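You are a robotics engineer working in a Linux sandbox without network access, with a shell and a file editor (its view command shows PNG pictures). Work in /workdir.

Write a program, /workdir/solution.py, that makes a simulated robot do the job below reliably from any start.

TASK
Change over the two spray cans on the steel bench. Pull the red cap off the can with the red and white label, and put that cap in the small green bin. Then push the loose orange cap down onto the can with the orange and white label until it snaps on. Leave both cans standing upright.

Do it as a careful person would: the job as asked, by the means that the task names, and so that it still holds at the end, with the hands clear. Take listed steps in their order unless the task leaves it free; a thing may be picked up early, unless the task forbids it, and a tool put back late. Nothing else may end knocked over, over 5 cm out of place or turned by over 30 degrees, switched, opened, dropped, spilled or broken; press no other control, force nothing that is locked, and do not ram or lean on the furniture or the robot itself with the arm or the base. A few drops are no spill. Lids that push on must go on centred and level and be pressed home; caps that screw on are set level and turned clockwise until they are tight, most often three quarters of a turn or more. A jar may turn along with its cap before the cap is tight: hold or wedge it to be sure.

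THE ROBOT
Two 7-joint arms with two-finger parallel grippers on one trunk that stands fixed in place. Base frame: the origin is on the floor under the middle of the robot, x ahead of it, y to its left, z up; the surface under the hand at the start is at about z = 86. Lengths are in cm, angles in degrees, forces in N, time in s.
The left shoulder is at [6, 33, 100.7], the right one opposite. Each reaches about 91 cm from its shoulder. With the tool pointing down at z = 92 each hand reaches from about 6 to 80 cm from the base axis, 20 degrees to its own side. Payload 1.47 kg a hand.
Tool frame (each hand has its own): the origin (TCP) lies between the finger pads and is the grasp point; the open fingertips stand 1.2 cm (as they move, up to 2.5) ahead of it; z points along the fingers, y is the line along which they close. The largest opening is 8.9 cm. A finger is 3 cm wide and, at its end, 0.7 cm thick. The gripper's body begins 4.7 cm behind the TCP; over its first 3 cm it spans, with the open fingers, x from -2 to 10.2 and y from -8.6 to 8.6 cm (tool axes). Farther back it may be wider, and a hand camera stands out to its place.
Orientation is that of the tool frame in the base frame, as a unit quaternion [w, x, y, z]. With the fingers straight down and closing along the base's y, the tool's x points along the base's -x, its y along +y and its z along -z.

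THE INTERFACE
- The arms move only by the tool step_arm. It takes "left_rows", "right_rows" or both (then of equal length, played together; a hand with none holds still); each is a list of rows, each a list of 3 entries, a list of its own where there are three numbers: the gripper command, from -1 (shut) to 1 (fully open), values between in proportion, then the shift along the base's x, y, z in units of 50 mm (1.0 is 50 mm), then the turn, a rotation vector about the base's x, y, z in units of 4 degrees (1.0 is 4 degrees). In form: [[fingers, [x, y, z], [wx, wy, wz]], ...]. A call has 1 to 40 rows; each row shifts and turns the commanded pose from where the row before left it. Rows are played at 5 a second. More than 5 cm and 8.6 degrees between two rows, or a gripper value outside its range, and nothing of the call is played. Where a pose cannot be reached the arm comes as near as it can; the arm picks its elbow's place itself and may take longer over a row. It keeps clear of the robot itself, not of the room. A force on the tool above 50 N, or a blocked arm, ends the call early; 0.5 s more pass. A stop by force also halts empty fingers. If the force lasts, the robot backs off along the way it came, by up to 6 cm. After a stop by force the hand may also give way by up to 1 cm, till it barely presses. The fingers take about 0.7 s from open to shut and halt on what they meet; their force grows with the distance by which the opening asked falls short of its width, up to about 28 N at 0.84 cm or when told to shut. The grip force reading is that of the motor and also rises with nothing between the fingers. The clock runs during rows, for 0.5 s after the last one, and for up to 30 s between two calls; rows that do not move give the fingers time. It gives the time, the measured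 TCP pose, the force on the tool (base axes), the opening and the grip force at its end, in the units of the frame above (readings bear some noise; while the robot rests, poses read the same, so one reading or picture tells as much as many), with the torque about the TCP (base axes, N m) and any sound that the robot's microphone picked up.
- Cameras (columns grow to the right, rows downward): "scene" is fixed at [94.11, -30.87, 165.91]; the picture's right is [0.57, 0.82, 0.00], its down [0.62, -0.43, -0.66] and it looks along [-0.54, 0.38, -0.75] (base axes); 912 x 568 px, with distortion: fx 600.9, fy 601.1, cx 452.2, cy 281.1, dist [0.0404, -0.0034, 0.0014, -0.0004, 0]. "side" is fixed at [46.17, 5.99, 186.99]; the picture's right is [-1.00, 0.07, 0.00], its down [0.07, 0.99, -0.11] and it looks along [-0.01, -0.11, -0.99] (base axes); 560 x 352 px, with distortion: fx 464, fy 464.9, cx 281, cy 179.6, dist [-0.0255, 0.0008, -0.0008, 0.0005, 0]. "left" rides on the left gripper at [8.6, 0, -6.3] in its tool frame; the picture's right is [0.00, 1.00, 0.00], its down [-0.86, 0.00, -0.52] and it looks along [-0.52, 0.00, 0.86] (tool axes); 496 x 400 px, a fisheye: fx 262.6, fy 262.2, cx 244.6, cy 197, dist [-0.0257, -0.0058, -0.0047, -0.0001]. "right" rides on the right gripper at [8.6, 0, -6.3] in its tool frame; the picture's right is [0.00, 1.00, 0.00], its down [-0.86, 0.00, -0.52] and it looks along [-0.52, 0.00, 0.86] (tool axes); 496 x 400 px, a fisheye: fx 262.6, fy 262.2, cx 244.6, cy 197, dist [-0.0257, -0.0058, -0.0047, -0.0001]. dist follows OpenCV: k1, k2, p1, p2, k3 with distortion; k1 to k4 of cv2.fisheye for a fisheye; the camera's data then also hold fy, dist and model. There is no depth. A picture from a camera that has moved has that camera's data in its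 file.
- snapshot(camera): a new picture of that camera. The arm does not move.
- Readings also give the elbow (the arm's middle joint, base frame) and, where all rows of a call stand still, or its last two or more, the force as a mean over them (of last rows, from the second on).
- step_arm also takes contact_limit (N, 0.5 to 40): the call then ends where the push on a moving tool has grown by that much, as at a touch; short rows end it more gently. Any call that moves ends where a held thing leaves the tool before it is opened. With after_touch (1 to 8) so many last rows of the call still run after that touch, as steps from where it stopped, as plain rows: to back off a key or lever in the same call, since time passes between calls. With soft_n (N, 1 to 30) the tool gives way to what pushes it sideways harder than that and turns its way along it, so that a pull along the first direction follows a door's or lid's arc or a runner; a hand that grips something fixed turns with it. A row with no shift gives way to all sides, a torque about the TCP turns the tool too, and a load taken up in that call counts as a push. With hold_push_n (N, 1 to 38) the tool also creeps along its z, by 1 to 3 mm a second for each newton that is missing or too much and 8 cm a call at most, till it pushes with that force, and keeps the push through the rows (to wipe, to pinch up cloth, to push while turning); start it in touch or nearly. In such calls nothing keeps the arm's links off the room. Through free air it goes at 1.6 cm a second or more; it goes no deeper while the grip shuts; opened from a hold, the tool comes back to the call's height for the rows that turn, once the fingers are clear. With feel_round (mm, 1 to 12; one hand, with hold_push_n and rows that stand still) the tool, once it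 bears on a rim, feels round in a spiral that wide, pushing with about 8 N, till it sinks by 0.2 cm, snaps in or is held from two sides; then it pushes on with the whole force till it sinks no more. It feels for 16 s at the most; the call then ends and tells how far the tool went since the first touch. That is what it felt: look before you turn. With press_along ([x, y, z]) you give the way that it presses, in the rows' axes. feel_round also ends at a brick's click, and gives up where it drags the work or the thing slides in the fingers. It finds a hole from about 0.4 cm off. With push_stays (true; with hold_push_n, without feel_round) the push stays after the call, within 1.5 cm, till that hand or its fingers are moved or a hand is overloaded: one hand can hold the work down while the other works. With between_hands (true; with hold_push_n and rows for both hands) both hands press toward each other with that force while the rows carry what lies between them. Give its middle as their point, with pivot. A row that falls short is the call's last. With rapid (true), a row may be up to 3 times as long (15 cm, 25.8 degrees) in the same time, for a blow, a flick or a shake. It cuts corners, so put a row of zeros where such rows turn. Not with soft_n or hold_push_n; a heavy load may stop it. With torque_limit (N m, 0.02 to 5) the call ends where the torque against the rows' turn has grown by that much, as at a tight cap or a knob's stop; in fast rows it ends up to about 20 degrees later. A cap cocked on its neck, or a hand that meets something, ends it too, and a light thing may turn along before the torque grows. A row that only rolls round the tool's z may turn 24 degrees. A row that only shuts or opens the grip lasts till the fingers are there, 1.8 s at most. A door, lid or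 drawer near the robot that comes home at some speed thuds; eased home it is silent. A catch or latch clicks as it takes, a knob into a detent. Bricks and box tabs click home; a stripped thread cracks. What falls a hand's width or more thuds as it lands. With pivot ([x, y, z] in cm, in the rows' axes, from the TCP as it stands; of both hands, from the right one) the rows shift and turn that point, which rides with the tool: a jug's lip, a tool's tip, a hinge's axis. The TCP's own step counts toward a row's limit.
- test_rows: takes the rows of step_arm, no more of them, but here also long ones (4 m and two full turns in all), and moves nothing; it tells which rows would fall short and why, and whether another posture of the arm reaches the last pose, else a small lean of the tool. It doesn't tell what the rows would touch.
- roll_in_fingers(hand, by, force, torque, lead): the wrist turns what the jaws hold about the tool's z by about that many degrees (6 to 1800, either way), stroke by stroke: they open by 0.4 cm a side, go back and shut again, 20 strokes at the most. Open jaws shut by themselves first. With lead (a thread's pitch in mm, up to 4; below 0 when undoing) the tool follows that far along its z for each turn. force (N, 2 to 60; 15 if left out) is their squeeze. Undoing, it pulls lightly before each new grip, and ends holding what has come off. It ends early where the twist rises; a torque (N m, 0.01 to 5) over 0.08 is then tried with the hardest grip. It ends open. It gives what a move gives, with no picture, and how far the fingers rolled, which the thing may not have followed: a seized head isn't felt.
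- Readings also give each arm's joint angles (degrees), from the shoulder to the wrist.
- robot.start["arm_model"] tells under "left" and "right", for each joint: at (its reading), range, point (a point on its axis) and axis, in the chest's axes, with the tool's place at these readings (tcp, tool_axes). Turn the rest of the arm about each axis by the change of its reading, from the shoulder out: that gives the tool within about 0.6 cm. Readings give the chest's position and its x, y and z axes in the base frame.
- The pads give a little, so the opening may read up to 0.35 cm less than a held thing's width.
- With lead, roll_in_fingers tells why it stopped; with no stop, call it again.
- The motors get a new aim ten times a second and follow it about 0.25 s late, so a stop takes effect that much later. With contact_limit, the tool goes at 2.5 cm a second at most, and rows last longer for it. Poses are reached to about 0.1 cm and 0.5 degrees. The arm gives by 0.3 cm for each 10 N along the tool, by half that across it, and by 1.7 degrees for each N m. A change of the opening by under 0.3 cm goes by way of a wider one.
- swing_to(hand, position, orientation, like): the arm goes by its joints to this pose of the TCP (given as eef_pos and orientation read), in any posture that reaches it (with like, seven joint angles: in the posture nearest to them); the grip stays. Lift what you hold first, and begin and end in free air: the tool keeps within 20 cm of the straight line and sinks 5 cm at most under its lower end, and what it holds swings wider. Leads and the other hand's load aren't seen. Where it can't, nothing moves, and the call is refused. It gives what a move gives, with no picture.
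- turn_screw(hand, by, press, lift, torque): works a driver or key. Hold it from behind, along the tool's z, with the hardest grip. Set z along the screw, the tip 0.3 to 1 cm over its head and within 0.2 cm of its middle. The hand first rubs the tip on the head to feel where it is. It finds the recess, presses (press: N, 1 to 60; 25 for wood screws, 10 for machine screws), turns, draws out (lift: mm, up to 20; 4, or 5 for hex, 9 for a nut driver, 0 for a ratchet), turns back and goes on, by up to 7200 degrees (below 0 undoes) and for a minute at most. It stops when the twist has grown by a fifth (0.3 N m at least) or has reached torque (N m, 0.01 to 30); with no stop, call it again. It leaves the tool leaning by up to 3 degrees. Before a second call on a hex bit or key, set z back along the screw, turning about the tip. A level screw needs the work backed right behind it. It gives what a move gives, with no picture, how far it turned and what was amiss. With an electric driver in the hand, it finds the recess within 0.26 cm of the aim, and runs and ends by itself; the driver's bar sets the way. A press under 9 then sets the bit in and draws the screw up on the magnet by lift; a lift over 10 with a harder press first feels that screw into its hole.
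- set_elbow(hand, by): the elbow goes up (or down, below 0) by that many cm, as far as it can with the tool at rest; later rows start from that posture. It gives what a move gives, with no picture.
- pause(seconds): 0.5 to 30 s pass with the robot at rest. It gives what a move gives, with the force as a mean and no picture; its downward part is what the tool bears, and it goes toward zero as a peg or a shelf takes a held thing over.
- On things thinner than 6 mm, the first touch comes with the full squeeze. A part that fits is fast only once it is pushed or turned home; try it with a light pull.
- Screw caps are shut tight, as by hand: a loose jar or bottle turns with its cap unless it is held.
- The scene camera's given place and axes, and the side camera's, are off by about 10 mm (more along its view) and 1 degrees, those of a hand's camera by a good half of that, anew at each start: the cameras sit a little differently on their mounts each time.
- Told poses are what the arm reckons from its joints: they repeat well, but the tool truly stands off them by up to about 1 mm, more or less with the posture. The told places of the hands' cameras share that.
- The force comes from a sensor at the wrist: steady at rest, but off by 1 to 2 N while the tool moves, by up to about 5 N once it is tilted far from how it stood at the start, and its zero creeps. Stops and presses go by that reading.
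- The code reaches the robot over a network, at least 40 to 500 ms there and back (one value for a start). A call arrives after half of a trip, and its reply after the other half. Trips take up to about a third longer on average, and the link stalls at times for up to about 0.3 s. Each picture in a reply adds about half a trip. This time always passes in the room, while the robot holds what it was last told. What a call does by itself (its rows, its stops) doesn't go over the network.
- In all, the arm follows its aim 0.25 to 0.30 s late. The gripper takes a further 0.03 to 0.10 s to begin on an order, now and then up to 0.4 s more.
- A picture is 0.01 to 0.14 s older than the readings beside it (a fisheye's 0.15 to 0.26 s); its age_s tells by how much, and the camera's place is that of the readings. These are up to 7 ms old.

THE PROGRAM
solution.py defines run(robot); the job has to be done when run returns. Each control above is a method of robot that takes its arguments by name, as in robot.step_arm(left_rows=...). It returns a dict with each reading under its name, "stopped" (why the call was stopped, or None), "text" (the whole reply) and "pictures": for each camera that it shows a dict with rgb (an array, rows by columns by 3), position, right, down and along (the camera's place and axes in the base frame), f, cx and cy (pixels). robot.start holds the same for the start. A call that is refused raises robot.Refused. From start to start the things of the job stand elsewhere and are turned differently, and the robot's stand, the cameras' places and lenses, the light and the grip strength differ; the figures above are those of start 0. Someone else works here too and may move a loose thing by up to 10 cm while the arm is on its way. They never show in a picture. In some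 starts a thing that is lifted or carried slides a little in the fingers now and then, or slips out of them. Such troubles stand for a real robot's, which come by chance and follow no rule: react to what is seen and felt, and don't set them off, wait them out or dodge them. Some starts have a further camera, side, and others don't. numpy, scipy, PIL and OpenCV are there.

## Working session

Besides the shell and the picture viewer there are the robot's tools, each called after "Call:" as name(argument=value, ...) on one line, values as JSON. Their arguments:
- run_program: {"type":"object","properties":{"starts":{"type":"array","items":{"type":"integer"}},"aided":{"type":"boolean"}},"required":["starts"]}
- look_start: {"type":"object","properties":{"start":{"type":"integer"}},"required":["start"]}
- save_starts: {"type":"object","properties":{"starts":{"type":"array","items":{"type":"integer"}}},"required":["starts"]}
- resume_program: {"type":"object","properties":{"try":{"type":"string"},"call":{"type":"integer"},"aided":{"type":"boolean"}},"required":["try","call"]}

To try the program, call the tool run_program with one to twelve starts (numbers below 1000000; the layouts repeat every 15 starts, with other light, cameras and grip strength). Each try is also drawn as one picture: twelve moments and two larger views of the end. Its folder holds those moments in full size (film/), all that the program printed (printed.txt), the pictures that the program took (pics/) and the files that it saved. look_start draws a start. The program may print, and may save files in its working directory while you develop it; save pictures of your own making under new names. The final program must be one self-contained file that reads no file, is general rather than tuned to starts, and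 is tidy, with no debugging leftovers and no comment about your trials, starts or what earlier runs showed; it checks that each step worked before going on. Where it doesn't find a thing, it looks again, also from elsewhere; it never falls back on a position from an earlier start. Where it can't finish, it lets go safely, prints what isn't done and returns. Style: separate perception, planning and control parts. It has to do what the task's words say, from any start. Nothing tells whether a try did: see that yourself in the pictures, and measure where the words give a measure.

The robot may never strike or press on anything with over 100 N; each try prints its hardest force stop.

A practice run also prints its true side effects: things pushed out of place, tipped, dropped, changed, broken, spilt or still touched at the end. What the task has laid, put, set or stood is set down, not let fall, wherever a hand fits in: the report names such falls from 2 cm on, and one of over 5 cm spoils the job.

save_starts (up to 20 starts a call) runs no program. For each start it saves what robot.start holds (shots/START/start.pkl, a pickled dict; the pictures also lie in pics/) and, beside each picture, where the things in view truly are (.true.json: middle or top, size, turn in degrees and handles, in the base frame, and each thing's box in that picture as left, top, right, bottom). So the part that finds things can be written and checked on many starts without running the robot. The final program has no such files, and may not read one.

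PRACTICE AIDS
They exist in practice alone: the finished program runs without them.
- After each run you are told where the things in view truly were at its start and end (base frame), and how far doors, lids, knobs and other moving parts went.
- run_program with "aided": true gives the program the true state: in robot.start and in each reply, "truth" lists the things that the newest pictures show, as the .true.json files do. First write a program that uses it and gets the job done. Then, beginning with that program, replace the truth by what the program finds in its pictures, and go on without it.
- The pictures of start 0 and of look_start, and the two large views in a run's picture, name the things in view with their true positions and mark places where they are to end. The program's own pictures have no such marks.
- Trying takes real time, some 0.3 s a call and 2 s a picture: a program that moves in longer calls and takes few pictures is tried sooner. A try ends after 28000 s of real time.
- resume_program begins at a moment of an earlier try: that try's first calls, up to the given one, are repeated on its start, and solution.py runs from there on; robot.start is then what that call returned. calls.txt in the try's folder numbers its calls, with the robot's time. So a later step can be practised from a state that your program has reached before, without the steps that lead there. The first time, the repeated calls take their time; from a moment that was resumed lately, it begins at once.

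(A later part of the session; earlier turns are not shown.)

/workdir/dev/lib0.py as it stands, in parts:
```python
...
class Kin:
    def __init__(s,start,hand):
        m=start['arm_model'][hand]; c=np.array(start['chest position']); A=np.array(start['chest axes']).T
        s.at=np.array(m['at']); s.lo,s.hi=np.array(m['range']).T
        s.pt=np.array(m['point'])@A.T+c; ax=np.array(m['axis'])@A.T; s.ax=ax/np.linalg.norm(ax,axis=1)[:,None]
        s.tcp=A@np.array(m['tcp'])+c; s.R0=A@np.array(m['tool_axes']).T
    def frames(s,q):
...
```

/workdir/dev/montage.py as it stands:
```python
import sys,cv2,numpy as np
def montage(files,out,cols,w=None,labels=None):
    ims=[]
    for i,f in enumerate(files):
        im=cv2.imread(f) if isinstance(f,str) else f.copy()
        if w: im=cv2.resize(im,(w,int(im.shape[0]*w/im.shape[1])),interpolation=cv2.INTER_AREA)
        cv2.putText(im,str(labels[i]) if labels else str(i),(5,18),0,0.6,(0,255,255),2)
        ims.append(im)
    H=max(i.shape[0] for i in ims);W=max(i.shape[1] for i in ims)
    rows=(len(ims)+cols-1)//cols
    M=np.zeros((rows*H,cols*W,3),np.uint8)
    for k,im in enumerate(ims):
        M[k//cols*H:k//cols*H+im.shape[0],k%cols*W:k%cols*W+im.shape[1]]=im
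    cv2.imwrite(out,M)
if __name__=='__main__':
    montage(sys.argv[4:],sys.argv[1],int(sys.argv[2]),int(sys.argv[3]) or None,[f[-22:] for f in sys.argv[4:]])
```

View /workdir/dev/m1.png

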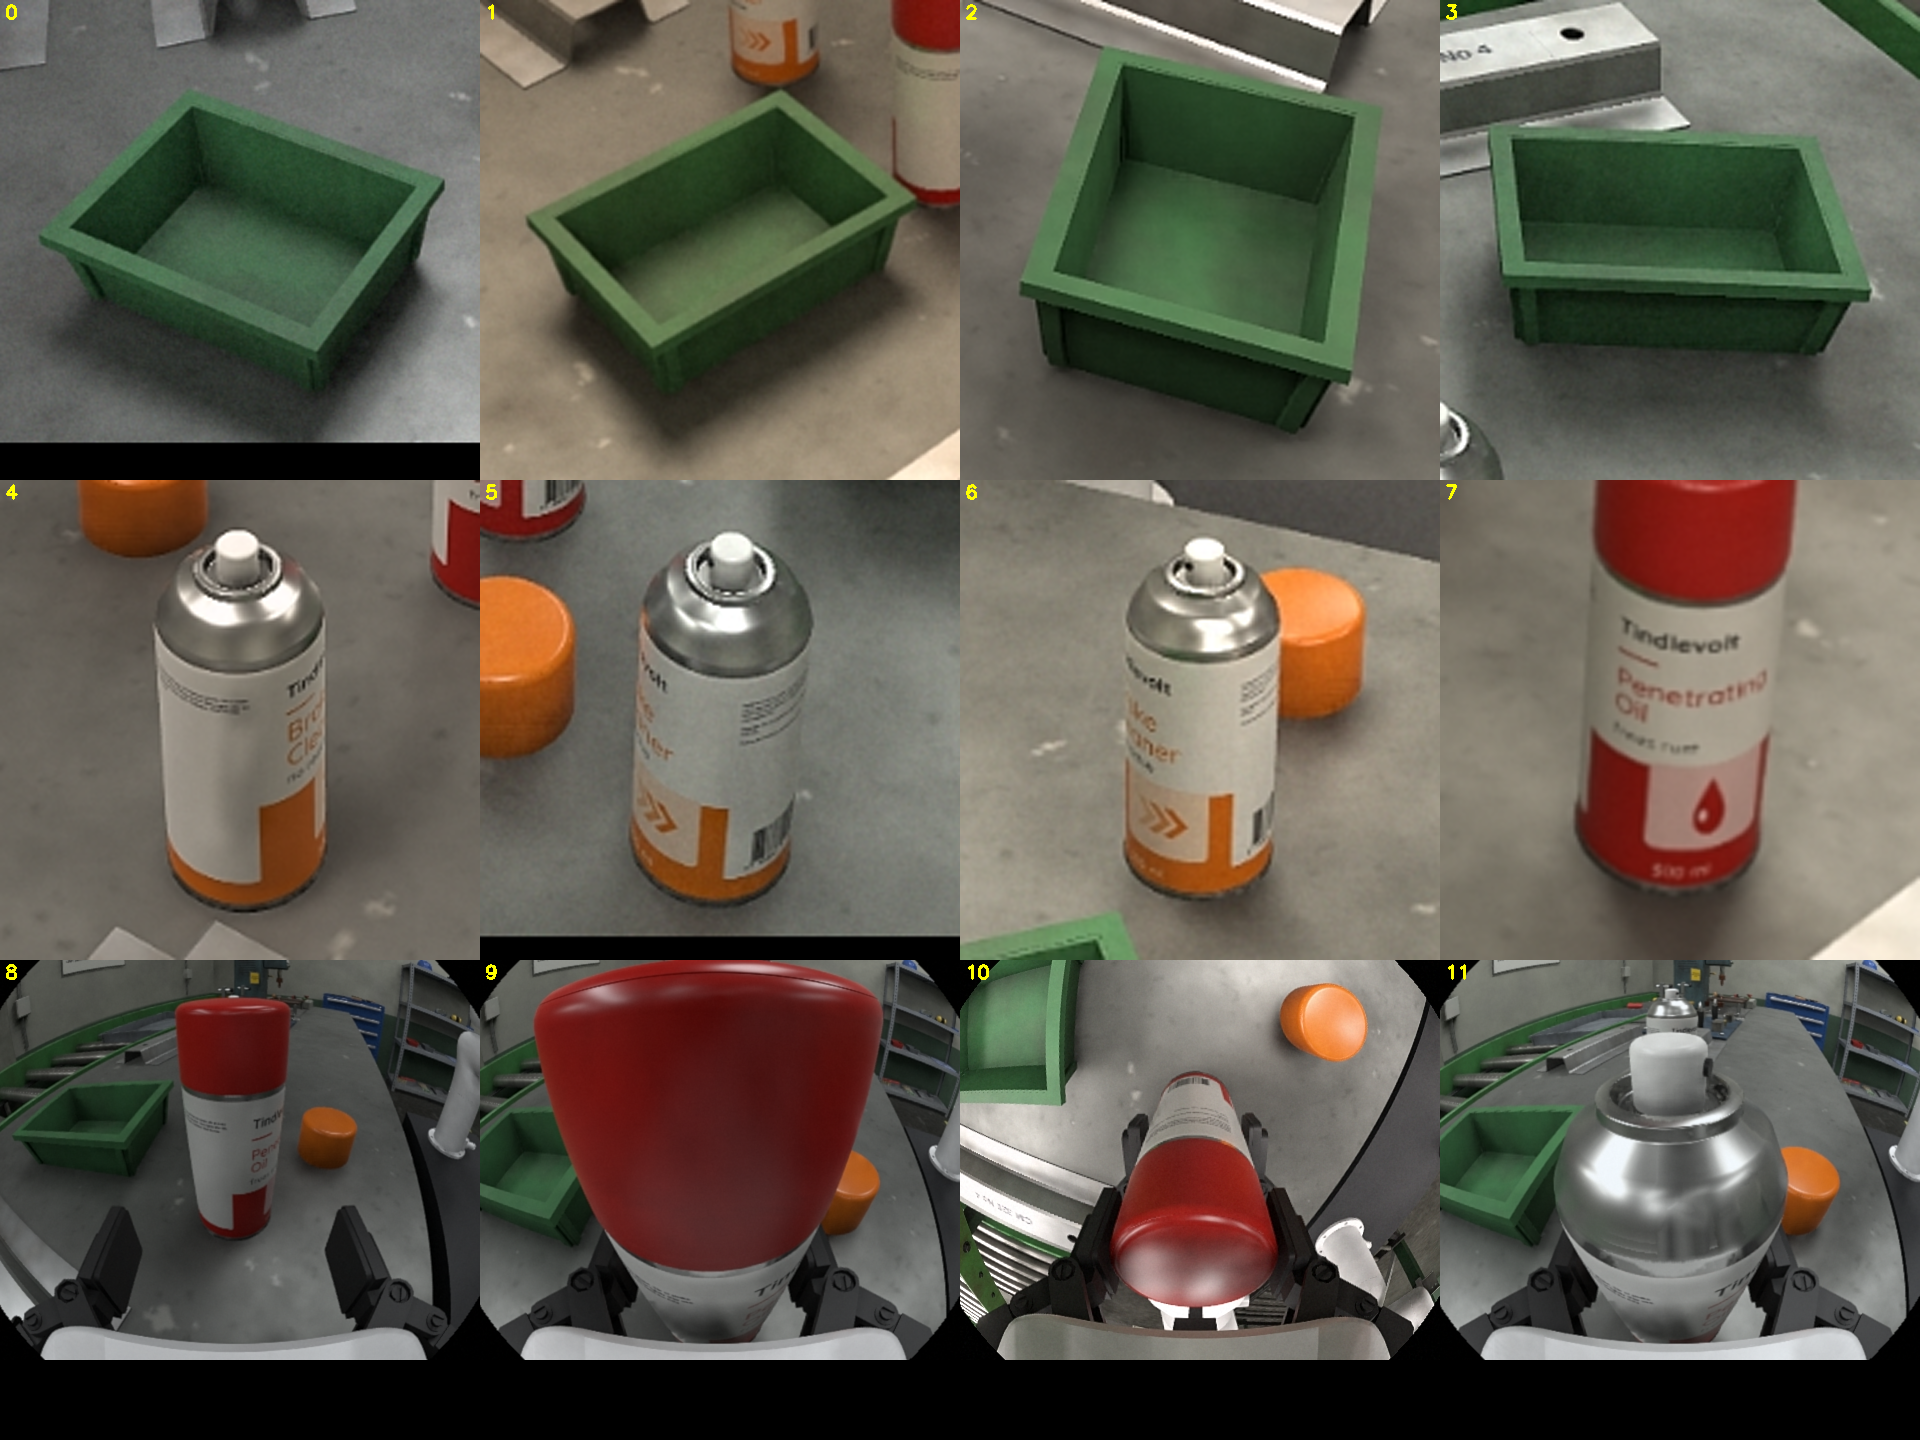

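Call:
save_starts(starts=[20,21,22,23,24,25,26,27,28,29,30,31,32,33,34,35,36,37,38,39])

```text
shots/20: start.pkl, pics/000_scene.true.json, pics/000_right.true.json, pics/000_left.true.json, pics/000_side.true.json
shots/21: start.pkl, pics/000_scene.true.json, pics/000_right.true.json, pics/000_left.true.json, pics/000_side.true.json
shots/22: start.pkl, pics/000_scene.true.json, pics/000_right.true.json, pics/000_left.true.json, pics/000_side.true.json
shots/23: start.pkl, pics/000_scene.true.json, pics/000_right.true.json, pics/000_left.true.json, pics/000_side.true.json
shots/24: start.pkl, pics/000_scene.true.json, pics/000_right.true.json, pics/000_left.true.json, pics/000_side.true.json
shots/25: start.pkl, pics/000_scene.true.json, pics/000_right.true.json, pics/000_left.true.json, pics/000_side.true.json
shots/26: start.pkl, pics/000_scene.true.json, pics/000_right.true.json, pics/000_left.true.json, pics/000_side.true.json
shots/27: start.pkl, pics/000_scene.true.json, pics/000_right.true.json, pics/000_left.true.json, pics/000_side.true.json
shots/28: start.pkl, pics/000_scene.true.json, pics/000_right.true.json, pics/000_left.true.json, pics/000_side.true.json
shots/29: start.pkl, pics/000_scene.true.json, pics/000_right.true.json, pics/000_left.true.json, pics/000_side.true.json
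shots/30: start.pkl, pics/000_scene.true.json, pics/000_right.true.json, pics/000_left.true.json, pics/000_side.true.json
shots/31: start.pkl, pics/000_scene.true.json, pics/000_right.true.json, pics/000_left.true.json, pics/000_side.true.json
shots/32: start.pkl, pics/000_scene.true.json, pics/000_right.true.json, pics/000_left.true.json, pics/000_side.true.json
shots/33: start.pkl, pics/000_scene.true.json, pics/000_right.true.json, pics/000_left.true.json, pics/000_side.true.json
shots/34: start.pkl, pics/000_scene.true.json, pics/000_right.true.json, pics/000_left.true.json, pics/000_side.true.json
shots/35: start.pkl, pics/000_scene.true.json, pics/000_right.true.json, pics/000_left.true.json, pics/000_side.true.json
shots/36: start.pkl, pics/000_scene.true.json, pics/000_right.true.json, pics/000_left.true.json, pics/000_side.true.json
shots/37: start.pkl, pics/000_scene.true.json, pics/000_right.true.json, pics/000_left.true.json, pics/000_side.true.json
shots/38: start.pkl, pics/000_scene.true.json, pics/000_right.true.json, pics/000_left.true.json, pics/000_side.true.json
shots/39: start.pkl, pics/000_scene.true.json, pics/000_right.true.json, pics/000_left.true.json, pics/000_side.true.json
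```

```bash
mkdir -p /workdir/src; cd /workdir/src; cat > a_geometry.py <<'E'
"""Change over two spray cans: red cap off and into the bin, orange cap snapped on.

The file has five parts: geometry, perception, planning, control and the job itself.
Lengths are in cm, angles in degrees and forces in N, in the robot's base frame.
"""
import itertools
from dataclasses import dataclass, replace

import cv2
import numpy as np
from scipy.spatial.transform import Rotation

# ======================================================================================
# Geometry: the things, the tool's pose and the arms
# ======================================================================================

HANDS = ("left", "right")
OTHER = {"left": "right", "right": "left"}
UP = np.array([0.0, 0.0, 1.0])

BENCH = 86.0
RADIUS = 3.3                         # of the cans and of their caps
CAN_HEIGHT = 16.2                    # to the top of the nozzle
CAN_SHOULDER = 13.0                  # where the rim of a seated cap lies
CAN_BAND = (0.3, 1.8)                # the coloured band round the foot of a label
CAP_HEIGHT = 4.6
BIN_HEIGHT = 6.0
BIN_FLOOR = 0.8
BIN_RIM = np.array([9.5, 7.0])       # half sizes: outside the rim,
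BIN_MOUTH = np.array([8.1, 5.6])     # inside the rim,
BIN_FOOT = np.array([8.0, 5.5])      # outside the foot
BIN_INSIDE = np.array([7.5, 5.0])    # and of the floor inside
CAP_ON_BENCH = BENCH + CAP_HEIGHT / 2        # heights of a cap's middle
CAP_ON_CAN = CAP_ON_BENCH + CAN_SHOULDER
FULL_OPENING = 8.9

LEVEL_TOOL = np.array([[0.0, 0.0, 1.0], [0.0, -1.0, 0.0], [1.0, 0.0, 0.0]])


@dataclass
class Thing:
    """A can, cap or bin. Its place is a cap's middle, or the middle of a can's or bin's foot."""
    kind: str
    colour: str
    place: np.ndarray
    axes: np.ndarray
    upright: bool = True             # stands level at a known height

    @property
    def axis(self):
        """The direction of the thing's top."""
        return self.axes[:, 2]

    def local(self, points):
        return (points - self.place) @ self.axes

    def distance(self, points):
        """Distance from points to the thing's surface, negative inside."""
        p = self.local(points)
        z = p[..., 2]
        if self.kind == "bin":
            outside = (np.abs(p[..., :2]) - BIN_RIM).max(-1)
            inside = (BIN_MOUTH - np.abs(p[..., :2])).min(-1)
            return corner_distance(np.maximum(outside, inside), z - BIN_HEIGHT)
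        out = np.hypot(p[..., 0], p[..., 1])
        if self.kind == "cap":
            return corner_distance(out - RADIUS, np.abs(z) - CAP_HEIGHT / 2)
        return np.minimum(corner_distance(out - RADIUS, z - CAN_SHOULDER),
                          corner_distance(out - 0.65 * RADIUS, z - CAN_HEIGHT))


def corner_distance(a, b):
    """Signed distance to a solid that is bounded by two surfaces at right angles."""
    return np.hypot(np.maximum(a, 0), np.maximum(b, 0)) + np.minimum(np.maximum(a, b), 0)


def length(vectors):
    return np.linalg.norm(vectors, axis=-1)


def unit(vectors):
    return vectors / np.maximum(length(vectors), 1e-9)[..., None]


def turn(vector):
    """Rotation matrix of a rotation vector in radians."""
    return Rotation.from_rotvec(vector).as_matrix()


def frame_about(axis):
    """Right-handed axes (as columns) whose third is the given direction."""
    z = unit(axis)
    x = unit(np.cross(np.where(np.abs(z[..., 1:2]) < 0.9, [0.0, 1.0, 0.0], UP), z))
    return np.stack([x, np.cross(z, x), z], -1)


def ring(radius, z, angles):
    angles = np.radians(angles)
    return np.stack([radius * np.cos(angles), radius * np.sin(angles), np.full(len(angles), z)], -1)


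def rectangle(half, z, per_side=1):
    corners = np.array([[1, 1], [-1, 1], [-1, -1], [1, -1], [1, 1]]) * half
    sides = [np.linspace(a, b, per_side, endpoint=False) for a, b in zip(corners, corners[1:])]
    return np.column_stack([np.vstack(sides), np.full(4 * per_side, z)])


def bearing(vector):
    return np.degrees(np.arctan2(vector[1], vector[0]))


def tool_axes(poses):
    """Axes of the tool at poses (x, y, z, heading, bank, pitch).

    At pitch 0 the fingers lie level along the heading with the camera on top, at pitch 90 they
    point down. Bank tilts the line along which they close.
    """
    poses = np.asarray(poses, float)
    turns = Rotation.from_euler("ZXY", poses[..., 3:].reshape(-1, 3), degrees=True).as_matrix()
    return turns.reshape(poses.shape[:-1] + (3, 3)) @ LEVEL_TOOL


def tool_pose(position, quaternion):
    """The pose (x, y, z, heading, bank, pitch) of a reading."""
    axes = Rotation.from_quat(np.roll(quaternion, -1)).as_matrix()
    return np.r_[position, Rotation.from_matrix(axes @ LEVEL_TOOL.T).as_euler("ZXY", degrees=True)]


def shifted(poses, by):
    poses = np.array(poses, float)
    poses[..., :3] += by
    return poses


def sample_path(keys, shift, angle):
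    """Poses along paths through key poses (..., k, 6), in steps of at most shift and angle.

    Returns the poses, the first key among them, and the index of every key.
    """
    legs = np.diff(keys, axis=-2)
    steps = np.maximum(length(legs[..., :3]) / shift, length(legs[..., 3:]) / angle)
    steps = np.maximum(np.ceil(steps.reshape(-1, legs.shape[-2]).max(0)), 1).astype(int)
    parts = [keys[..., :1, :]]
    for i, count in enumerate(steps):
        share = np.arange(1, count + 1)[:, None] / count
        parts.append(keys[..., i, None, :] + share * legs[..., i, None, :])
    return np.concatenate(parts, -2), np.r_[0, np.cumsum(steps)]


def balls_along(start, end, radius):
    """Balls (x, y, z, radius) that fill a capsule."""
    count = int(np.ceil(length(np.subtract(end, start)) / (1.1 * radius))) + 1
    return np.column_stack([np.linspace(start, end, count), np.full(count, radius)])


def hand_balls(opening):
    """Balls in the tool frame that fill the gripper and the last link at this opening."""
    pad = opening / 2
    tip = 2.6 - 0.068 * pad ** 2
    capsules = [
        ((0.4, -2.4, -7.4), (0.4, 2.4, -7.4), 2.8),          # body
        ((0.0, -1.8, -11.0), (0.0, 1.8, -11.0), 3.4),
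        ((-1.1, -3.8, -5.7), (-1.1, 3.8, -5.7), 1.2),
        ((1.9, -3.8, -5.7), (1.9, 3.8, -5.7), 1.2),
        ((0.0, 0.0, -14.0), (0.0, 0.0, -26.0), 4.2),         # flange and last link
        ((9.1, 0.0, -8.2), (9.1, 0.0, -8.2), 2.0),           # camera and its stalk
        ((5.0, 0.0, -11.0), (7.0, 0.0, -9.8), 1.1)]
    for side in (-1, 1):
        finger, knuckle = side * (pad + 0.6), side * (pad + 3.1)
        capsules += [
            ((0.9, finger, tip - 0.6), (0.9, finger, tip - 4.0), 0.7),
            ((-0.9, finger, tip - 0.6), (-0.9, finger, tip - 4.0), 0.7),
            ((0.0, side * (pad + 1.0), tip - 4.3), (0.0, knuckle, tip - 7.4), 1.4),
            ((0.0, side * (pad + 2.0), -8.0), (0.0, side * (pad + 2.0), -8.0), 1.4),
            ((-4.6, side * 0.8, -9.1), (-4.6, side * 0.8, -10.6), 1.4),      # box on the back
            ((0.0, side * 4.0, -16.5), (0.0, side * 4.0, -16.5), 1.5)]       # connector
    return np.vstack([balls_along(*capsule) for capsule in capsules])


def carried(balls, places, axes):
    """Balls given in a frame, at that frame's places (..., 3) and axes (..., 3, 3)."""
    centres = balls[:, :3] @ np.swapaxes(axes, -1, -2) + places[..., None, :]
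    return np.concatenate([centres, np.broadcast_to(balls[:, 3:], centres.shape[:-1] + (1,))], -1)


class Arm:
    """Kinematics and rough shape of one arm, for many postures (n, 7) at once."""

    def __init__(self, start, hand):
        model = start["arm_model"][hand]
        chest, chest_axes = np.array(start["chest position"]), np.array(start["chest axes"])
        self.home = np.array(model["at"])
        self.low, self.high = np.array(model["range"]).T
        self.points = np.array(model["point"]) @ chest_axes + chest
        self.hinges = unit(np.array(model["axis"]) @ chest_axes)
        self.tcp = np.array(model["tcp"]) @ chest_axes + chest
        self.tool = (np.array(model["tool_axes"]) @ chest_axes).T
        self.shoulder, _, upper, elbow, wrist, _, _ = self.points
        self.span = length(elbow - self.shoulder) + length(wrist - elbow)
        in_tool = (wrist - self.tcp) @ self.tool
        self.wrist_back, self.wrist_aside = -in_tool[2], length(in_tool[:2])
        forearm = wrist + self.hinges[4] * ((elbow - wrist) @ self.hinges[4])
        middle = (forearm + wrist) / 2
        heel = self.tcp - self.wrist_back * self.tool[:, 2]
        self.links = [(1, balls_along(self.shoulder, upper, 8.0)),
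                      (3, balls_along(elbow, forearm, 8.0)),
                      (3, balls_along(forearm, middle, 6.0)),
                      (4, balls_along(middle, wrist, 6.0)),
                      (5, balls_along(wrist, heel + 3 * self.tool[:, 2], 4.5))]

    def frames(self, joints):
        """How each link has turned (n, 7, 3, 3) and shifted (n, 7, 3) from the home posture."""
        angles = np.radians(joints - self.home)[..., None, None]
        rotation, shift = np.eye(3), np.zeros(3)
        rotations, shifts = [], []
        for i, (point, hinge) in enumerate(zip(self.points, self.hinges)):
            cross = np.cross(np.eye(3), hinge)
            step = (np.eye(3) + np.sin(angles[:, i]) * cross
                    + (1 - np.cos(angles[:, i])) * (cross @ cross))
            shift = shift + (rotation @ (point - step @ point)[..., None])[..., 0]
            rotation = rotation @ step
            rotations.append(rotation)
            shifts.append(shift)
        return np.stack(rotations, 1), np.stack(shifts, 1)

    def balls(self, joints, tool_balls):
        """Balls (n, m, 4) that fill the tool and the links."""
        rotations, shifts = self.frames(joints)
        last = rotations[:, 6]
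        parts = [carried(tool_balls, last @ self.tcp + shifts[:, 6], last @ self.tool)]
        parts += [carried(balls, shifts[:, i], rotations[:, i]) for i, balls in self.links]
        return np.concatenate(parts, 1)

    def spare_reach(self, poses):
        """By how much the wrist could go farther from the shoulder, in the best posture."""
        ahead = tool_axes(poses)[..., 2]
        heel = poses[..., :3] - self.wrist_back * ahead - self.shoulder
        along = (heel * ahead).sum(-1)
        across = length(heel - along[..., None] * ahead)
        return self.span - np.hypot(along, across - self.wrist_aside)

    def follow(self, joints, paths):
        """Postures (n, s, 7) along paths (n, s, 6), by least joint motion as the robot moves.

        Also gives the ease (n, s) at each: the degrees left to the nearest joint limit or to the
        stretched arm, negative where the pose is missed or the joints would have to race.
        """
        axes = tool_axes(paths)
        joints = np.tile(joints, (len(paths), 1))
        postures, ease = [], []
        for step in range(paths.shape[1]):
            before = joints
            for _ in range(3):
                rotations, shifts = self.frames(joints)
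                points = (rotations @ self.points[..., None])[..., 0] + shifts
                hinges = (rotations @ self.hinges[..., None])[..., 0]
                tcp = rotations[:, 6] @ self.tcp + shifts[:, 6]
                twist = np.cross(rotations[:, 6] @ self.tool, axes[:, step], axis=1).sum(2) / 2
                error = np.hstack([paths[:, step, :3] - tcp, 25 * twist])
                effect = np.concatenate([np.cross(hinges, tcp[:, None] - points), 25 * hinges], 2)
                normal = np.swapaxes(effect, 1, 2) @ effect + 0.05 * np.eye(6)
                change = np.degrees(effect @ np.linalg.solve(normal, error[..., None]))[..., 0]
                joints = joints + change / np.maximum(np.abs(change).max(1, keepdims=True) / 20, 1)
            stretch = np.minimum(length(points[:, 4] - self.shoulder) / self.span, 1)
            room = np.minimum(np.minimum(joints - self.low, self.high - joints).min(1),
                              2 * np.degrees(np.arccos(stretch)) - 4)
            missed = (length(error) > 0.3) | (np.abs(joints - before).max(1) > 35)
            postures.append(joints)
            ease.append(np.where(missed, -np.inf, room))
        return np.stack(postures, 1), np.stack(ease, 1)


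@dataclass
class Stance:
    """One arm as it stands."""
    arm: Arm
    pose: np.ndarray
    joints: np.ndarray
    opening: float

    def balls(self):
        return self.arm.balls(self.joints[None], hand_balls(self.opening))[0]


E
cat > b_perception.py <<'E'
# ======================================================================================
# Perception: coloured outlines are fitted in all pictures at once. The same fit corrects
# the cameras' mounts, which are told only roughly.
# ======================================================================================

CAMERAS = ("scene", "side", "left", "right")
MOUNT_DOUBT = {"scene": 1.0, "side": 1.0, "left": 0.5, "right": 0.5}     # cm, and degrees
COLOURS = {"red": (357, 13, 0.33), "orange": (26, 14, 0.40), "green": (128, 45, 0.22)}
GRID = np.stack(np.meshgrid(np.arange(12, 110, 0.5), np.arange(-65, 65, 0.5), indexing="ij"), -1)
CAP_PROFILE = ((3.3, -2.3), (3.3, 1.6), (3.2, 1.95), (2.95, 2.2), (2.6, 2.3))
CAP_HULL = np.vstack([ring(r, z, np.arange(0, 360, 7.5)) for r, z in CAP_PROFILE])
BIN_HULL = np.vstack([rectangle(BIN_RIM, BIN_HEIGHT), rectangle(BIN_RIM, BIN_HEIGHT - 0.5),
                      rectangle(BIN_FOOT, 0.0)])
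OUTLINE_POINTS = 40


def ramp(values, middle, width):
    return np.clip((values - middle) / width + 0.5, 0, 1)


def sample(image, pixels):
    """Values of a one-channel image at pixels (..., 2), zero outside."""
    flat = pixels.reshape(-1, 2).astype(np.float32)
    block = np.resize(flat, (len(flat) // 512 + 1, 512, 2))
    values = cv2.remap(image, block, None, cv2.INTER_LINEAR)
    return values.ravel()[:len(flat)].reshape(pixels.shape[:-1])


class View:
    """One picture: where each colour is in it, and how its camera maps points to pixels."""

    def __init__(self, camera, picture):
        self.picture = picture
        self.slot = slice(6 * CAMERAS.index(camera), 6 * CAMERAS.index(camera) + 6)
        rgb = cv2.GaussianBlur(np.asarray(picture["rgb"], np.float32), (0, 0), 0.6)
        _, saturation, value = cv2.split(cv2.cvtColor(rgb, cv2.COLOR_RGB2HSV))
        greys = rgb[(saturation < 0.4) & (value > 60) & (value < 240)]
        if len(greys):
            rgb = rgb / np.median(greys / greys.mean(1, keepdims=True), 0)
        hue, saturation, value = cv2.split(cv2.cvtColor(rgb, cv2.COLOR_RGB2HSV))
        chroma = saturation * value
        self.strength, self.share = {}, {}
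        for colour, (middle, spread, least_saturation) in COLOURS.items():
            in_hue = 1 - ramp(np.abs((hue - middle + 180) % 360 - 180), spread, 6)
            self.strength[colour] = in_hue * chroma
            self.share[colour] = (in_hue * ramp(saturation, least_saturation, 0.2)
                                  * ramp(chroma, 40 * least_saturation, 8))

    def mount(self, fixes):
        """The camera's place and axes, corrected by its shift and turn among the fixes."""
        told = np.column_stack([self.picture[key] for key in ("right", "down", "along")])
        fix = fixes[self.slot]
        return np.array(self.picture["position"]) + told @ fix[:3], told @ turn(fix[3:])

    def pixels(self, rays):
        """Pixels of points in the camera's frame; far outside the picture where out of sight."""
        picture, k = self.picture, self.picture.get("dist", np.zeros(5))
        depth = np.maximum(rays[..., 2], 1e-3)
        x, y = rays[..., 0] / depth, rays[..., 1] / depth
        r2 = x * x + y * y + 1e-12
        if picture.get("model") == "fisheye":
            angle = np.arctan(np.sqrt(r2))
            a2 = angle * angle
            scale = angle * (1 + a2 * (k[0] + a2 * (k[1] + a2 * (k[2] + a2 * k[3])))) / np.sqrt(r2)
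            u, v = x * scale, y * scale
        else:
            scale = 1 + r2 * (k[0] + r2 * (k[1] + r2 * k[4]))
            u = x * scale + 2 * k[2] * x * y + k[3] * (r2 + 2 * x * x)
            v = y * scale + 2 * k[3] * x * y + k[2] * (r2 + 2 * y * y)
        pixels = np.stack([picture["cx"] + picture["f"] * u,
                           picture["cy"] + picture.get("fy", picture["f"]) * v], -1)
        pixels[r2 > 3.0] = -1000
        return pixels

    def frames(self, pixels):
        """Whether pixels lie well within the picture."""
        rows, columns = self.share["red"].shape
        return ((pixels > 4) & (pixels < [columns - 5, rows - 5])).all(-1)


@dataclass
class Sighting:
    """Edges found in one view for points of a thing's outline."""
    view: View
    points: np.ndarray               # in the thing's frame
    edges: np.ndarray                # pixels
    normals: np.ndarray
    scale: float                     # pixels to the cm
    expected: int                    # how many points were in plain sight


@dataclass
class Match:
    """A thing fitted to the pictures."""
    thing: Thing
    sightings: list
    support: float                   # whole outlines' worth of edges that agree
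    quality: float                   # their share of the outline in plain sight

    @property
    def merit(self):
        return self.support * self.quality * (1.0 if self.thing.upright else 0.75)


def outline(thing, eye):
    """Points, in the thing's frame, where its colour ends as seen from the eye, and tangents."""
    eye = thing.local(eye)
    if thing.kind == "can":
        arc = 0.85 * np.degrees(np.arccos(RADIUS / max(length(eye[:2]), RADIUS)))
        angles = bearing(eye) + np.linspace(-arc, arc, OUTLINE_POINTS // 2)
        along = ring(1.0, 0.0, angles + 90)
        return np.vstack([ring(RADIUS, z, angles) for z in CAN_BAND]), np.vstack([-along, along])
    corners = CAP_HULL if thing.kind == "cap" else BIN_HULL
    rays = (corners - eye) @ frame_about(-eye)
    flat = (100 * rays[:, :2] / np.maximum(rays[:, 2:], 0.1)).astype(np.float32)
    hull = cv2.convexHull(flat, returnPoints=False).ravel()
    hull = np.r_[hull, hull[0]]
    run_up = np.r_[0, np.cumsum(length(np.diff(flat[hull], axis=0)))]
    marks = (np.arange(OUTLINE_POINTS) + 0.5) / OUTLINE_POINTS * run_up[-1]
    before, points, after = [
        np.column_stack([np.interp(marks + lead, run_up, corners[hull, i]) for i in range(3)])
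        for lead in np.array([-0.01, 0, 0.01]) * run_up[-1]]
    keep = np.full(OUTLINE_POINTS, True)
    if thing.kind == "bin":          # under the overhanging rim the hull is not the outline
        keep = (points[:, 2] < 0.3) | (points[:, 2] > BIN_HEIGHT - 0.6)
    return points[keep], unit(after - before)[keep]


def hidden(points, eye, balls, solids):
    """Whether the arms' balls or other things stand between the eye and the points."""
    rays, far = unit(points - eye), length(points - eye)
    centres = balls[:, :3] - eye
    clear = length(centres) > balls[:, 3] + 1.5          # not the camera's own housing
    centres, radii = centres[clear], balls[clear, 3]
    along = rays @ centres.T
    struck = length(centres) ** 2 - along ** 2 < radii ** 2
    result = (struck & (along > 0) & (along < far[:, None])).any(1)
    on_the_way = points[:, None] - np.arange(0.5, 25, 0.6)[:, None] * rays[:, None]
    for solid in solids:
        result |= (solid.distance(on_the_way) < 0).any(1)
    return result


def find_edges(view, thing, fixes, blockers, reach, slack):
    """Seek the thing's edges within reach of its outline, which may first slide by slack."""
    eye, axes = view.mount(fixes)
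    points, tangents = outline(thing, eye)
    world = points @ thing.axes.T + thing.place
    pixels = view.pixels((world - eye) @ axes)
    keep = view.frames(pixels) & ~hidden(world, eye, *blockers)
    scale = view.picture["f"] / length(thing.place - eye)
    if thing.kind == "can":          # from steeply above the band is too thin to be seen
        keep &= scale * (length(thing.local(eye)[:2]) - RADIUS) > 1.3 * length(thing.place - eye)
    if keep.sum() < 5:
        return None
    along = unit(view.pixels((world + 0.05 * tangents @ thing.axes.T - eye) @ axes) - pixels)
    points, pixels, normals = points[keep], pixels[keep], along[keep, ::-1] * [1, -1]
    share, strength = view.share[thing.colour], view.strength[thing.colour]
    if slack:
        steps = scale * np.arange(-slack, slack + 0.1, 0.25)
        slides = np.stack(np.meshgrid(steps, steps), -1).reshape(-1, 1, 2)
        across = max(0.35 * scale, 1.5) * normals
        contrast = sample(share, pixels + slides - across) - sample(share, pixels + slides + across)
        gain = contrast.mean(1) - 0.15 * (length(slides[:, 0]) / (scale * slack)) ** 2
        pixels = pixels + slides[gain.argmax()]
    count = int(2 * max(reach * scale, 2.5))
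    offsets = np.arange(-count, count + 1) / 2
    line = pixels[:, None] + offsets[:, None] * normals[:, None]
    inner, outer = [sample(share, line + d * normals[:, None]) for d in (-1.5, 2.5)]
    fall = sample(strength, line - normals[:, None]) - sample(strength, line + normals[:, None])
    best = (fall * inner * (1 - outer)).argmax(1)
    rows = np.arange(len(best))
    found = ((inner - outer)[rows, best] > 0.4) & (np.abs(best - count) < count)
    weights = np.maximum(fall - 0.5 * fall[rows, best, None], 0) + 1e-9
    weights *= np.abs(offsets - offsets[best, None]) <= 2
    edges = pixels + (weights @ offsets / weights.sum(1))[:, None] * normals
    return Sighting(view, points[found], edges[found], normals[found], scale, len(points))


def misfit(sighting, thing, fixes):
    """Pixels from the edges to the outline, and how they change with the mount and the thing."""
    view = sighting.view
    eye, axes = view.mount(fixes)
    spokes = sighting.points @ thing.axes.T
    rays = (spokes + thing.place - eye) @ axes
    nudges = np.vstack([np.zeros(3), 0.01 * np.eye(3)])[:, None]
    errors = ((view.pixels(rays + nudges) - sighting.edges) * sighting.normals).sum(-1)
    slope = (errors[1:] - errors[0]).T / 0.01
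    in_base = slope @ axes.T
    return (errors[0], np.hstack([-slope, np.cross(slope, rays)]),
            np.hstack([in_base, np.cross(spokes, in_base)]))


def pattern(kind):
    """Points round a thing's place that should show its colour, and points that should not.

    A can's have their x toward the eye, a cap's their z, and a bin's are in its own frame.
    """
    if kind == "can":
        front = np.array([0, -20, 20, -40, 40, -60, 60])
        return (ring(RADIUS, np.mean(CAN_BAND), front),
                np.vstack([ring(RADIUS + 1.0, 0.0, 1.5 * front), ring(RADIUS, 7.0, front),
                           ring(RADIUS, 9.0, front)]))
    if kind == "cap":
        round_about = np.arange(0, 360, 30)
        return (np.vstack([ring(r, 0.0, round_about[::n]) for r, n in ((1.6, 4), (2.2, 2), (3, 1))]),
                ring(4.5, 0.0, round_about))
    return (np.vstack([ring(3.5, BIN_HEIGHT, [0, 120, 240]), rectangle(BIN_FOOT - 1, 0.0),
                       rectangle(BIN_RIM - 0.9, BIN_HEIGHT, 4)]),
            rectangle(BIN_RIM + 1.2, BIN_HEIGHT, 4))


def votes(view, fixes, kind, colour, places, yaws):
    """How well the thing's pattern fits the view at each place (n, 3) and yaw."""
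    eye, axes = view.mount(fixes)
    coloured, plain = pattern(kind)

    def shown(points, at, frames):
        world = points @ np.swapaxes(frames, -1, -2) + at[:, None]
        return sample(view.share[colour], view.pixels((world - eye) @ axes))

    def facing(at, yaw):
        if kind == "bin":
            return turn(np.radians(yaw) * UP)
        if kind == "cap":
            return frame_about(eye - at)
        toward = unit((eye - at) * [1, 1, 0])
        return np.stack([toward, np.cross(UP, toward), np.broadcast_to(UP, toward.shape)], -1)

    result = np.zeros((len(yaws), len(places)), np.float32)
    likely = shown(coloured[:3], places, facing(places, 0)).max(1) > 0.3
    at = places[likely]
    for i, yaw in enumerate(yaws if len(at) else ()):
        frames = facing(at, yaw)
        result[i, likely] = (shown(coloured, at, frames).mean(1)
                             * (1 - shown(plain, at, frames).mean(1))) ** 2
    return result


class Perception:
    """Finds the things in a set of pictures, and learns the cameras' mounts as it goes."""

    def __init__(self):
        self.fixes = np.zeros(6 * len(CAMERAS))
        doubt = [MOUNT_DOUBT[camera] * np.repeat([1.0, np.radians(1.0)], 3) for camera in CAMERAS]
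        self.doubt = np.diag(np.concatenate(doubt) ** 2)
        self.least_doubt = 0.03 ** 2 * self.doubt
        self.views, self.balls, self.solids = [], None, {}

    def locate(self, pictures, arm_balls, expected, held=None):
        """The things that the pictures show, by name. Expected things are tried first."""
        self.views = [View(camera, picture) for camera, picture in pictures.items()]
        self.balls, self.solids = arm_balls, dict(expected)
        matches = {}
        for name in ("red can", "orange can", "green bin", "red cap", "orange cap"):
            match = self.search(name, expected.get(name), name == held)
            if match and match.support > 0.4 and match.quality > 0.45:
                matches[name] = match
                self.solids[name] = match.thing
        if not matches:
            return {}
        things = [match.thing for match in matches.values()]
        sightings = [match.sightings for match in matches.values()]
        things, fixes, _ = self.adjust(things, sightings, self.fixes, (8, 4, 2, 1, 1))
        sightings = [self.sight(thing, fixes, 0.3) for thing in things]
        things, self.fixes, doubt = self.adjust(things, sightings, fixes, (1, 1))
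        self.doubt = doubt + self.least_doubt
        return dict(zip(matches, things))

    def search(self, name, expected, is_held):
        """The best match for a thing, from ever wider guesses until one is convincing."""
        best = None
        for guesses in self.guesses(name, expected, is_held):
            matches = [self.fit(guess) for guess in guesses] + ([best] if best else [])
            best = max(matches, key=lambda match: match.merit, default=None)
            if best and best.support > 0.6 and best.quality > (0.8 if "cap" in name else 0.6):
                break
        return best

    def guesses(self, name, expected, is_held):
        """Rounds of guesses: as expected, then standing anywhere, then lying any way up."""
        colour, kind = name.split()
        if expected:
            yield [expected]
        if is_held:
            yield [replace(expected, axes=turn(expected.axes @ tilt) @ expected.axes)
                   for tilt in ring(0.4, 0.0, np.arange(0, 360, 60))]
        elif kind != "cap":
            yield self.peaks(kind, colour, BENCH)
        else:
            on_bench = self.peaks(kind, colour, CAP_ON_BENCH)
            on_can = self.peaks(kind, colour, CAP_ON_CAN)
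            yield on_bench + on_can + [replace(cap, axes=frame_about(-UP)) for cap in on_bench]
            leans = np.vstack([UP, -UP, ring(1.0, 0.0, np.arange(0, 360, 45)),
                               ring(1.0, 1.0, np.arange(0, 360, 90)),
                               ring(1.0, -1.0, np.arange(45, 360, 90))])
            raised = self.peaks(kind, colour, CAP_ON_BENCH + BIN_HEIGHT * 0.7)
            spots = [self.fit(replace(cap, upright=False))
                     for cap in on_bench[:1] + raised[:1] + on_can[:1]]
            if spots:
                spot = max(spots, key=lambda match: match.merit).thing
                yield [replace(spot, axes=frame_about(lean)) for lean in leans]

    def slack(self, view, place):
        """How far a thing may seem out of place in a view because of the camera's mount."""
        spread = np.sqrt(np.diag(self.doubt)[view.slot])
        far = length(place - view.picture["position"])
        return min(2 * np.hypot(spread[:2].max(), far * spread[3:5].max()), 4.5)

    def peaks(self, kind, colour, height):
        """The two places at this height where the views together best show such a thing."""
        stride = 2 if kind != "can" else 1
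        yaws = np.arange(0, 180, 10) if kind == "bin" else [0]
        grid = GRID[::stride, ::stride]
        places = np.insert(grid.reshape(-1, 2), 2, height, axis=1)
        total = np.zeros((len(yaws), len(places)))
        for view in self.views:
            size = 2 * int(self.slack(view, places.mean(0)) / (0.5 * stride) + 0.5) + 1
            disc = cv2.getStructuringElement(cv2.MORPH_ELLIPSE, (size, size))
            for i, layer in enumerate(votes(view, self.fixes, kind, colour, places, yaws)):
                spread = cv2.dilate(layer.reshape(grid.shape[:2]), disc)
                total[i] += cv2.GaussianBlur(spread, (size, size), 0).ravel()
        found = []
        while len(found) < 2 and total.max() > 0.1:
            yaw, cell = np.unravel_index(total.argmax(), total.shape)
            found.append(Thing(kind, colour, places[cell], turn(np.radians(yaws[yaw]) * UP)))
            total[:, length(places - places[cell]) < 2 * RADIUS] = 0
        return found

    def sight(self, thing, fixes, reach, slide=False):
        """The thing's edges in all views that show it."""
        others = [solid for solid in self.solids.values()
                  if (solid.kind, solid.colour) != (thing.kind, thing.colour)]
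        sightings = [find_edges(view, thing, fixes, (self.balls, others), reach,
                                0.75 + self.slack(view, thing.place) if slide else 0)
                     for view in self.views]
        return [sighting for sighting in sightings if sighting]

    def fit(self, thing):
        """Draw a guess onto the edges near it and rate the result."""
        fixes = self.fixes
        reaches = (0.8, 0.4) if thing.upright else (1.2, 0.8, 0.5, 0.3)
        for reach in reaches:
            sightings = self.sight(thing, fixes, reach, slide=reach == reaches[0])
            (thing,), fixes, _ = self.adjust([thing], [sightings], fixes, (10 * reach, 2, 1))
        agreeing = sum((np.abs(misfit(s, thing, fixes)[0]) < 0.8 + 0.08 * s.scale).sum()
                       for s in sightings)
        in_sight = sum(sighting.expected for sighting in sightings)
        return Match(thing, sightings, agreeing / OUTLINE_POINTS, agreeing / max(in_sight, 1))

    def adjust(self, things, sightings, fixes, tolerances):
        """Robust least squares for the things' poses and the mounts: one step a tolerance.

        Returns the things, the fixes and the fixes' covariance.
        """
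        mounts = len(fixes)
        size = mounts + 6 * len(things)
        trust = np.linalg.inv(self.doubt)
        for tolerance in tolerances:
            normal, pull = np.zeros((size, size)), np.zeros(size)
            normal[:mounts, :mounts], pull[:mounts] = trust, trust @ (self.fixes - fixes)
            for i, thing in enumerate(things):
                own = slice(mounts + 6 * i, mounts + 6 * i + 6)
                stiffness = [0.01, 0.01, 1e8, 1e8, 1e8, 1] if thing.upright else [0.2] * 3 + [20] * 3
                normal[own, own] += np.diag(stiffness)
                for sighting in sightings[i]:
                    errors, by_mount, by_thing = misfit(sighting, thing, fixes)
                    slopes = np.zeros((len(errors), size))
                    slopes[:, sighting.view.slot], slopes[:, own] = by_mount, by_thing
                    # Edges err each by itself, and all together as a shift and as a swelling.
                    noise = np.diag(0.4 * (1 + (errors / tolerance) ** 2)) + 0.3
                    noise += (0.1 + (0.05 * sighting.scale) ** 2) * sighting.normals @ sighting.normals.T
                    weighted = np.linalg.solve(noise, slopes)
                    normal += slopes.T @ weighted
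                    pull -= errors @ weighted
            step = np.linalg.solve(normal, pull)
            fixes = fixes + step[:mounts]
            things = [replace(thing, place=thing.place + move[:3], axes=turn(move[3:]) @ thing.axes)
                      for thing, move in zip(things, step[mounts:].reshape(-1, 6))]
        return things, fixes, np.linalg.inv(normal)[:mounts, :mounts]


E
cd ../dev; cat > common.py <<'E'
import os
os.environ['OMP_NUM_THREADS']='1'; os.environ['OPENBLAS_NUM_THREADS']='1'
import glob,pickle,json,time,sys,types
import numpy as np,cv2
np.set_printoptions(suppress=True,precision=2,linewidth=200)
src=''.join(open(f).read() for f in sorted(glob.glob('/workdir/src/[a-e]_*.py')))
open('/workdir/dev/sol.py','w').write(src)
import sol as S
from montage import montage
def stances(st,arms=None):
    arms=arms or {h:S.Arm(st,h) for h in S.HANDS}
    return {h:S.Stance(arms[h],S.tool_pose(st[h+'_eef_pos'],st[h+'_orientation']),np.array(st[h+'_joint angles']),st[h+'_grip_width']) for h in S.HANDS}
def truth_things(T):
    out={}; lids=[t for t in T if t['name']=='lid']
    for t in T:
        c=np.array(t['centre'],float)
        if t['name'].startswith('pene'): out['red can']=S.Thing('can','red',np.r_[c[:2],86],np.eye(3))
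        if t['name'].startswith('brake'): out['orange can']=S.Thing('can','orange',np.r_[c[:2],86],np.eye(3))
        if t['name'].startswith('small'): out['green bin']=S.Thing('bin','green',np.r_[c[:2],86],S.turn(np.radians(t['yaw'])*S.UP))
        if t['name']=='lid':
            col='red' if c[2]>95 else 'orange'; out[col+' cap']=S.Thing('cap',col,c,np.eye(3))
    return out
def load(i):
    st=pickle.load(open(f'/workdir/shots/{i}/start.pkl','rb'))
    return st,truth_things(json.load(open(f'/workdir/shots/{i%15}/pics/000_scene.true.json'))['things'])
def draw(P,things,z=2):
    ims=[]
    sights={n:P.sight(t,P.fixes,0.3) for n,t in things.items()}
    for v in P.views:
        im=cv2.resize(np.ascontiguousarray(v.picture['rgb'][...,::-1]),None,fx=z,fy=z,interpolation=cv2.INTER_CUBIC)
        eye,ax=v.mount(P.fixes); allp=[]
        for n,t in things.items():
            p,_=S.outline(t,eye); px=v.pixels((p@t.axes.T+t.place-eye)@ax); allp.append(px)
            for q in px: cv2.circle(im,tuple(int(round(a)) for a in (q+.5)*z-.5),2,(255,0,255),-1)
            for s in sights[n]:
                if s.view is v:
                    for q in s.edges: cv2.circle(im,tuple(int(round(a)) for a in (q+.5)*z-.5),1,(255,255,0),-1)
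        if im.shape[1]>500*z and allp:
            c=np.median(np.vstack(allp),0)*z; x0=int(np.clip(c[0]-248*z,0,im.shape[1]-496*z)); y0=int(np.clip(c[1]-200*z,0,max(0,im.shape[0]-400*z))); im=im[y0:y0+400*z,x0:x0+496*z]
        ims.append(im)
    return ims
def err(t,T):
    e=t.place-T.place
    if t.kind=='bin': return np.r_[e[:2],(S.bearing(t.axes[:,0])-S.bearing(T.axes[:,0])+90)%180-90]
    return e[:2] if t.upright and t.axis[2]>0 else np.r_[e,t.axis]
E
cat > p1.py <<'E'
from common import *
for i in map(int,sys.argv[1:]):
    st,T=load(i); P=S.Perception(); t0=time.time()
    balls=np.vstack([s.balls() for s in stances(st).values()])
    th=P.locate(st['pictures'],balls,{}); dt=time.time()-t0
    o=''
    for n in T:
        if n in th: m=P.fit(th[n]); o+=f' | {n[0]+n[-3:]} {err(th[n],T[n])} {m.support:.1f} {m.quality:.2f}'
        else: o+=f' | {n} MISSING'
    print(i,len(P.views),f'{dt:.1f}s',o)
montage(draw(P,th),'m1.png',2)
E
python3 p1.py $(seq 1 39) 0
```

```text
1 4 1.1s  | rcan [-0.54  0.27] 2.0 0.67 | rcap [-0.43  0.2 ] 3.9 0.98 | gbin [-0.53  0.25  0.22] 3.2 0.96 | ocan [-0.51  0.21] 2.0 0.67 | ocap [-0.57  0.18 -0.   -0.    0.   -1.  ] 3.7 1.00
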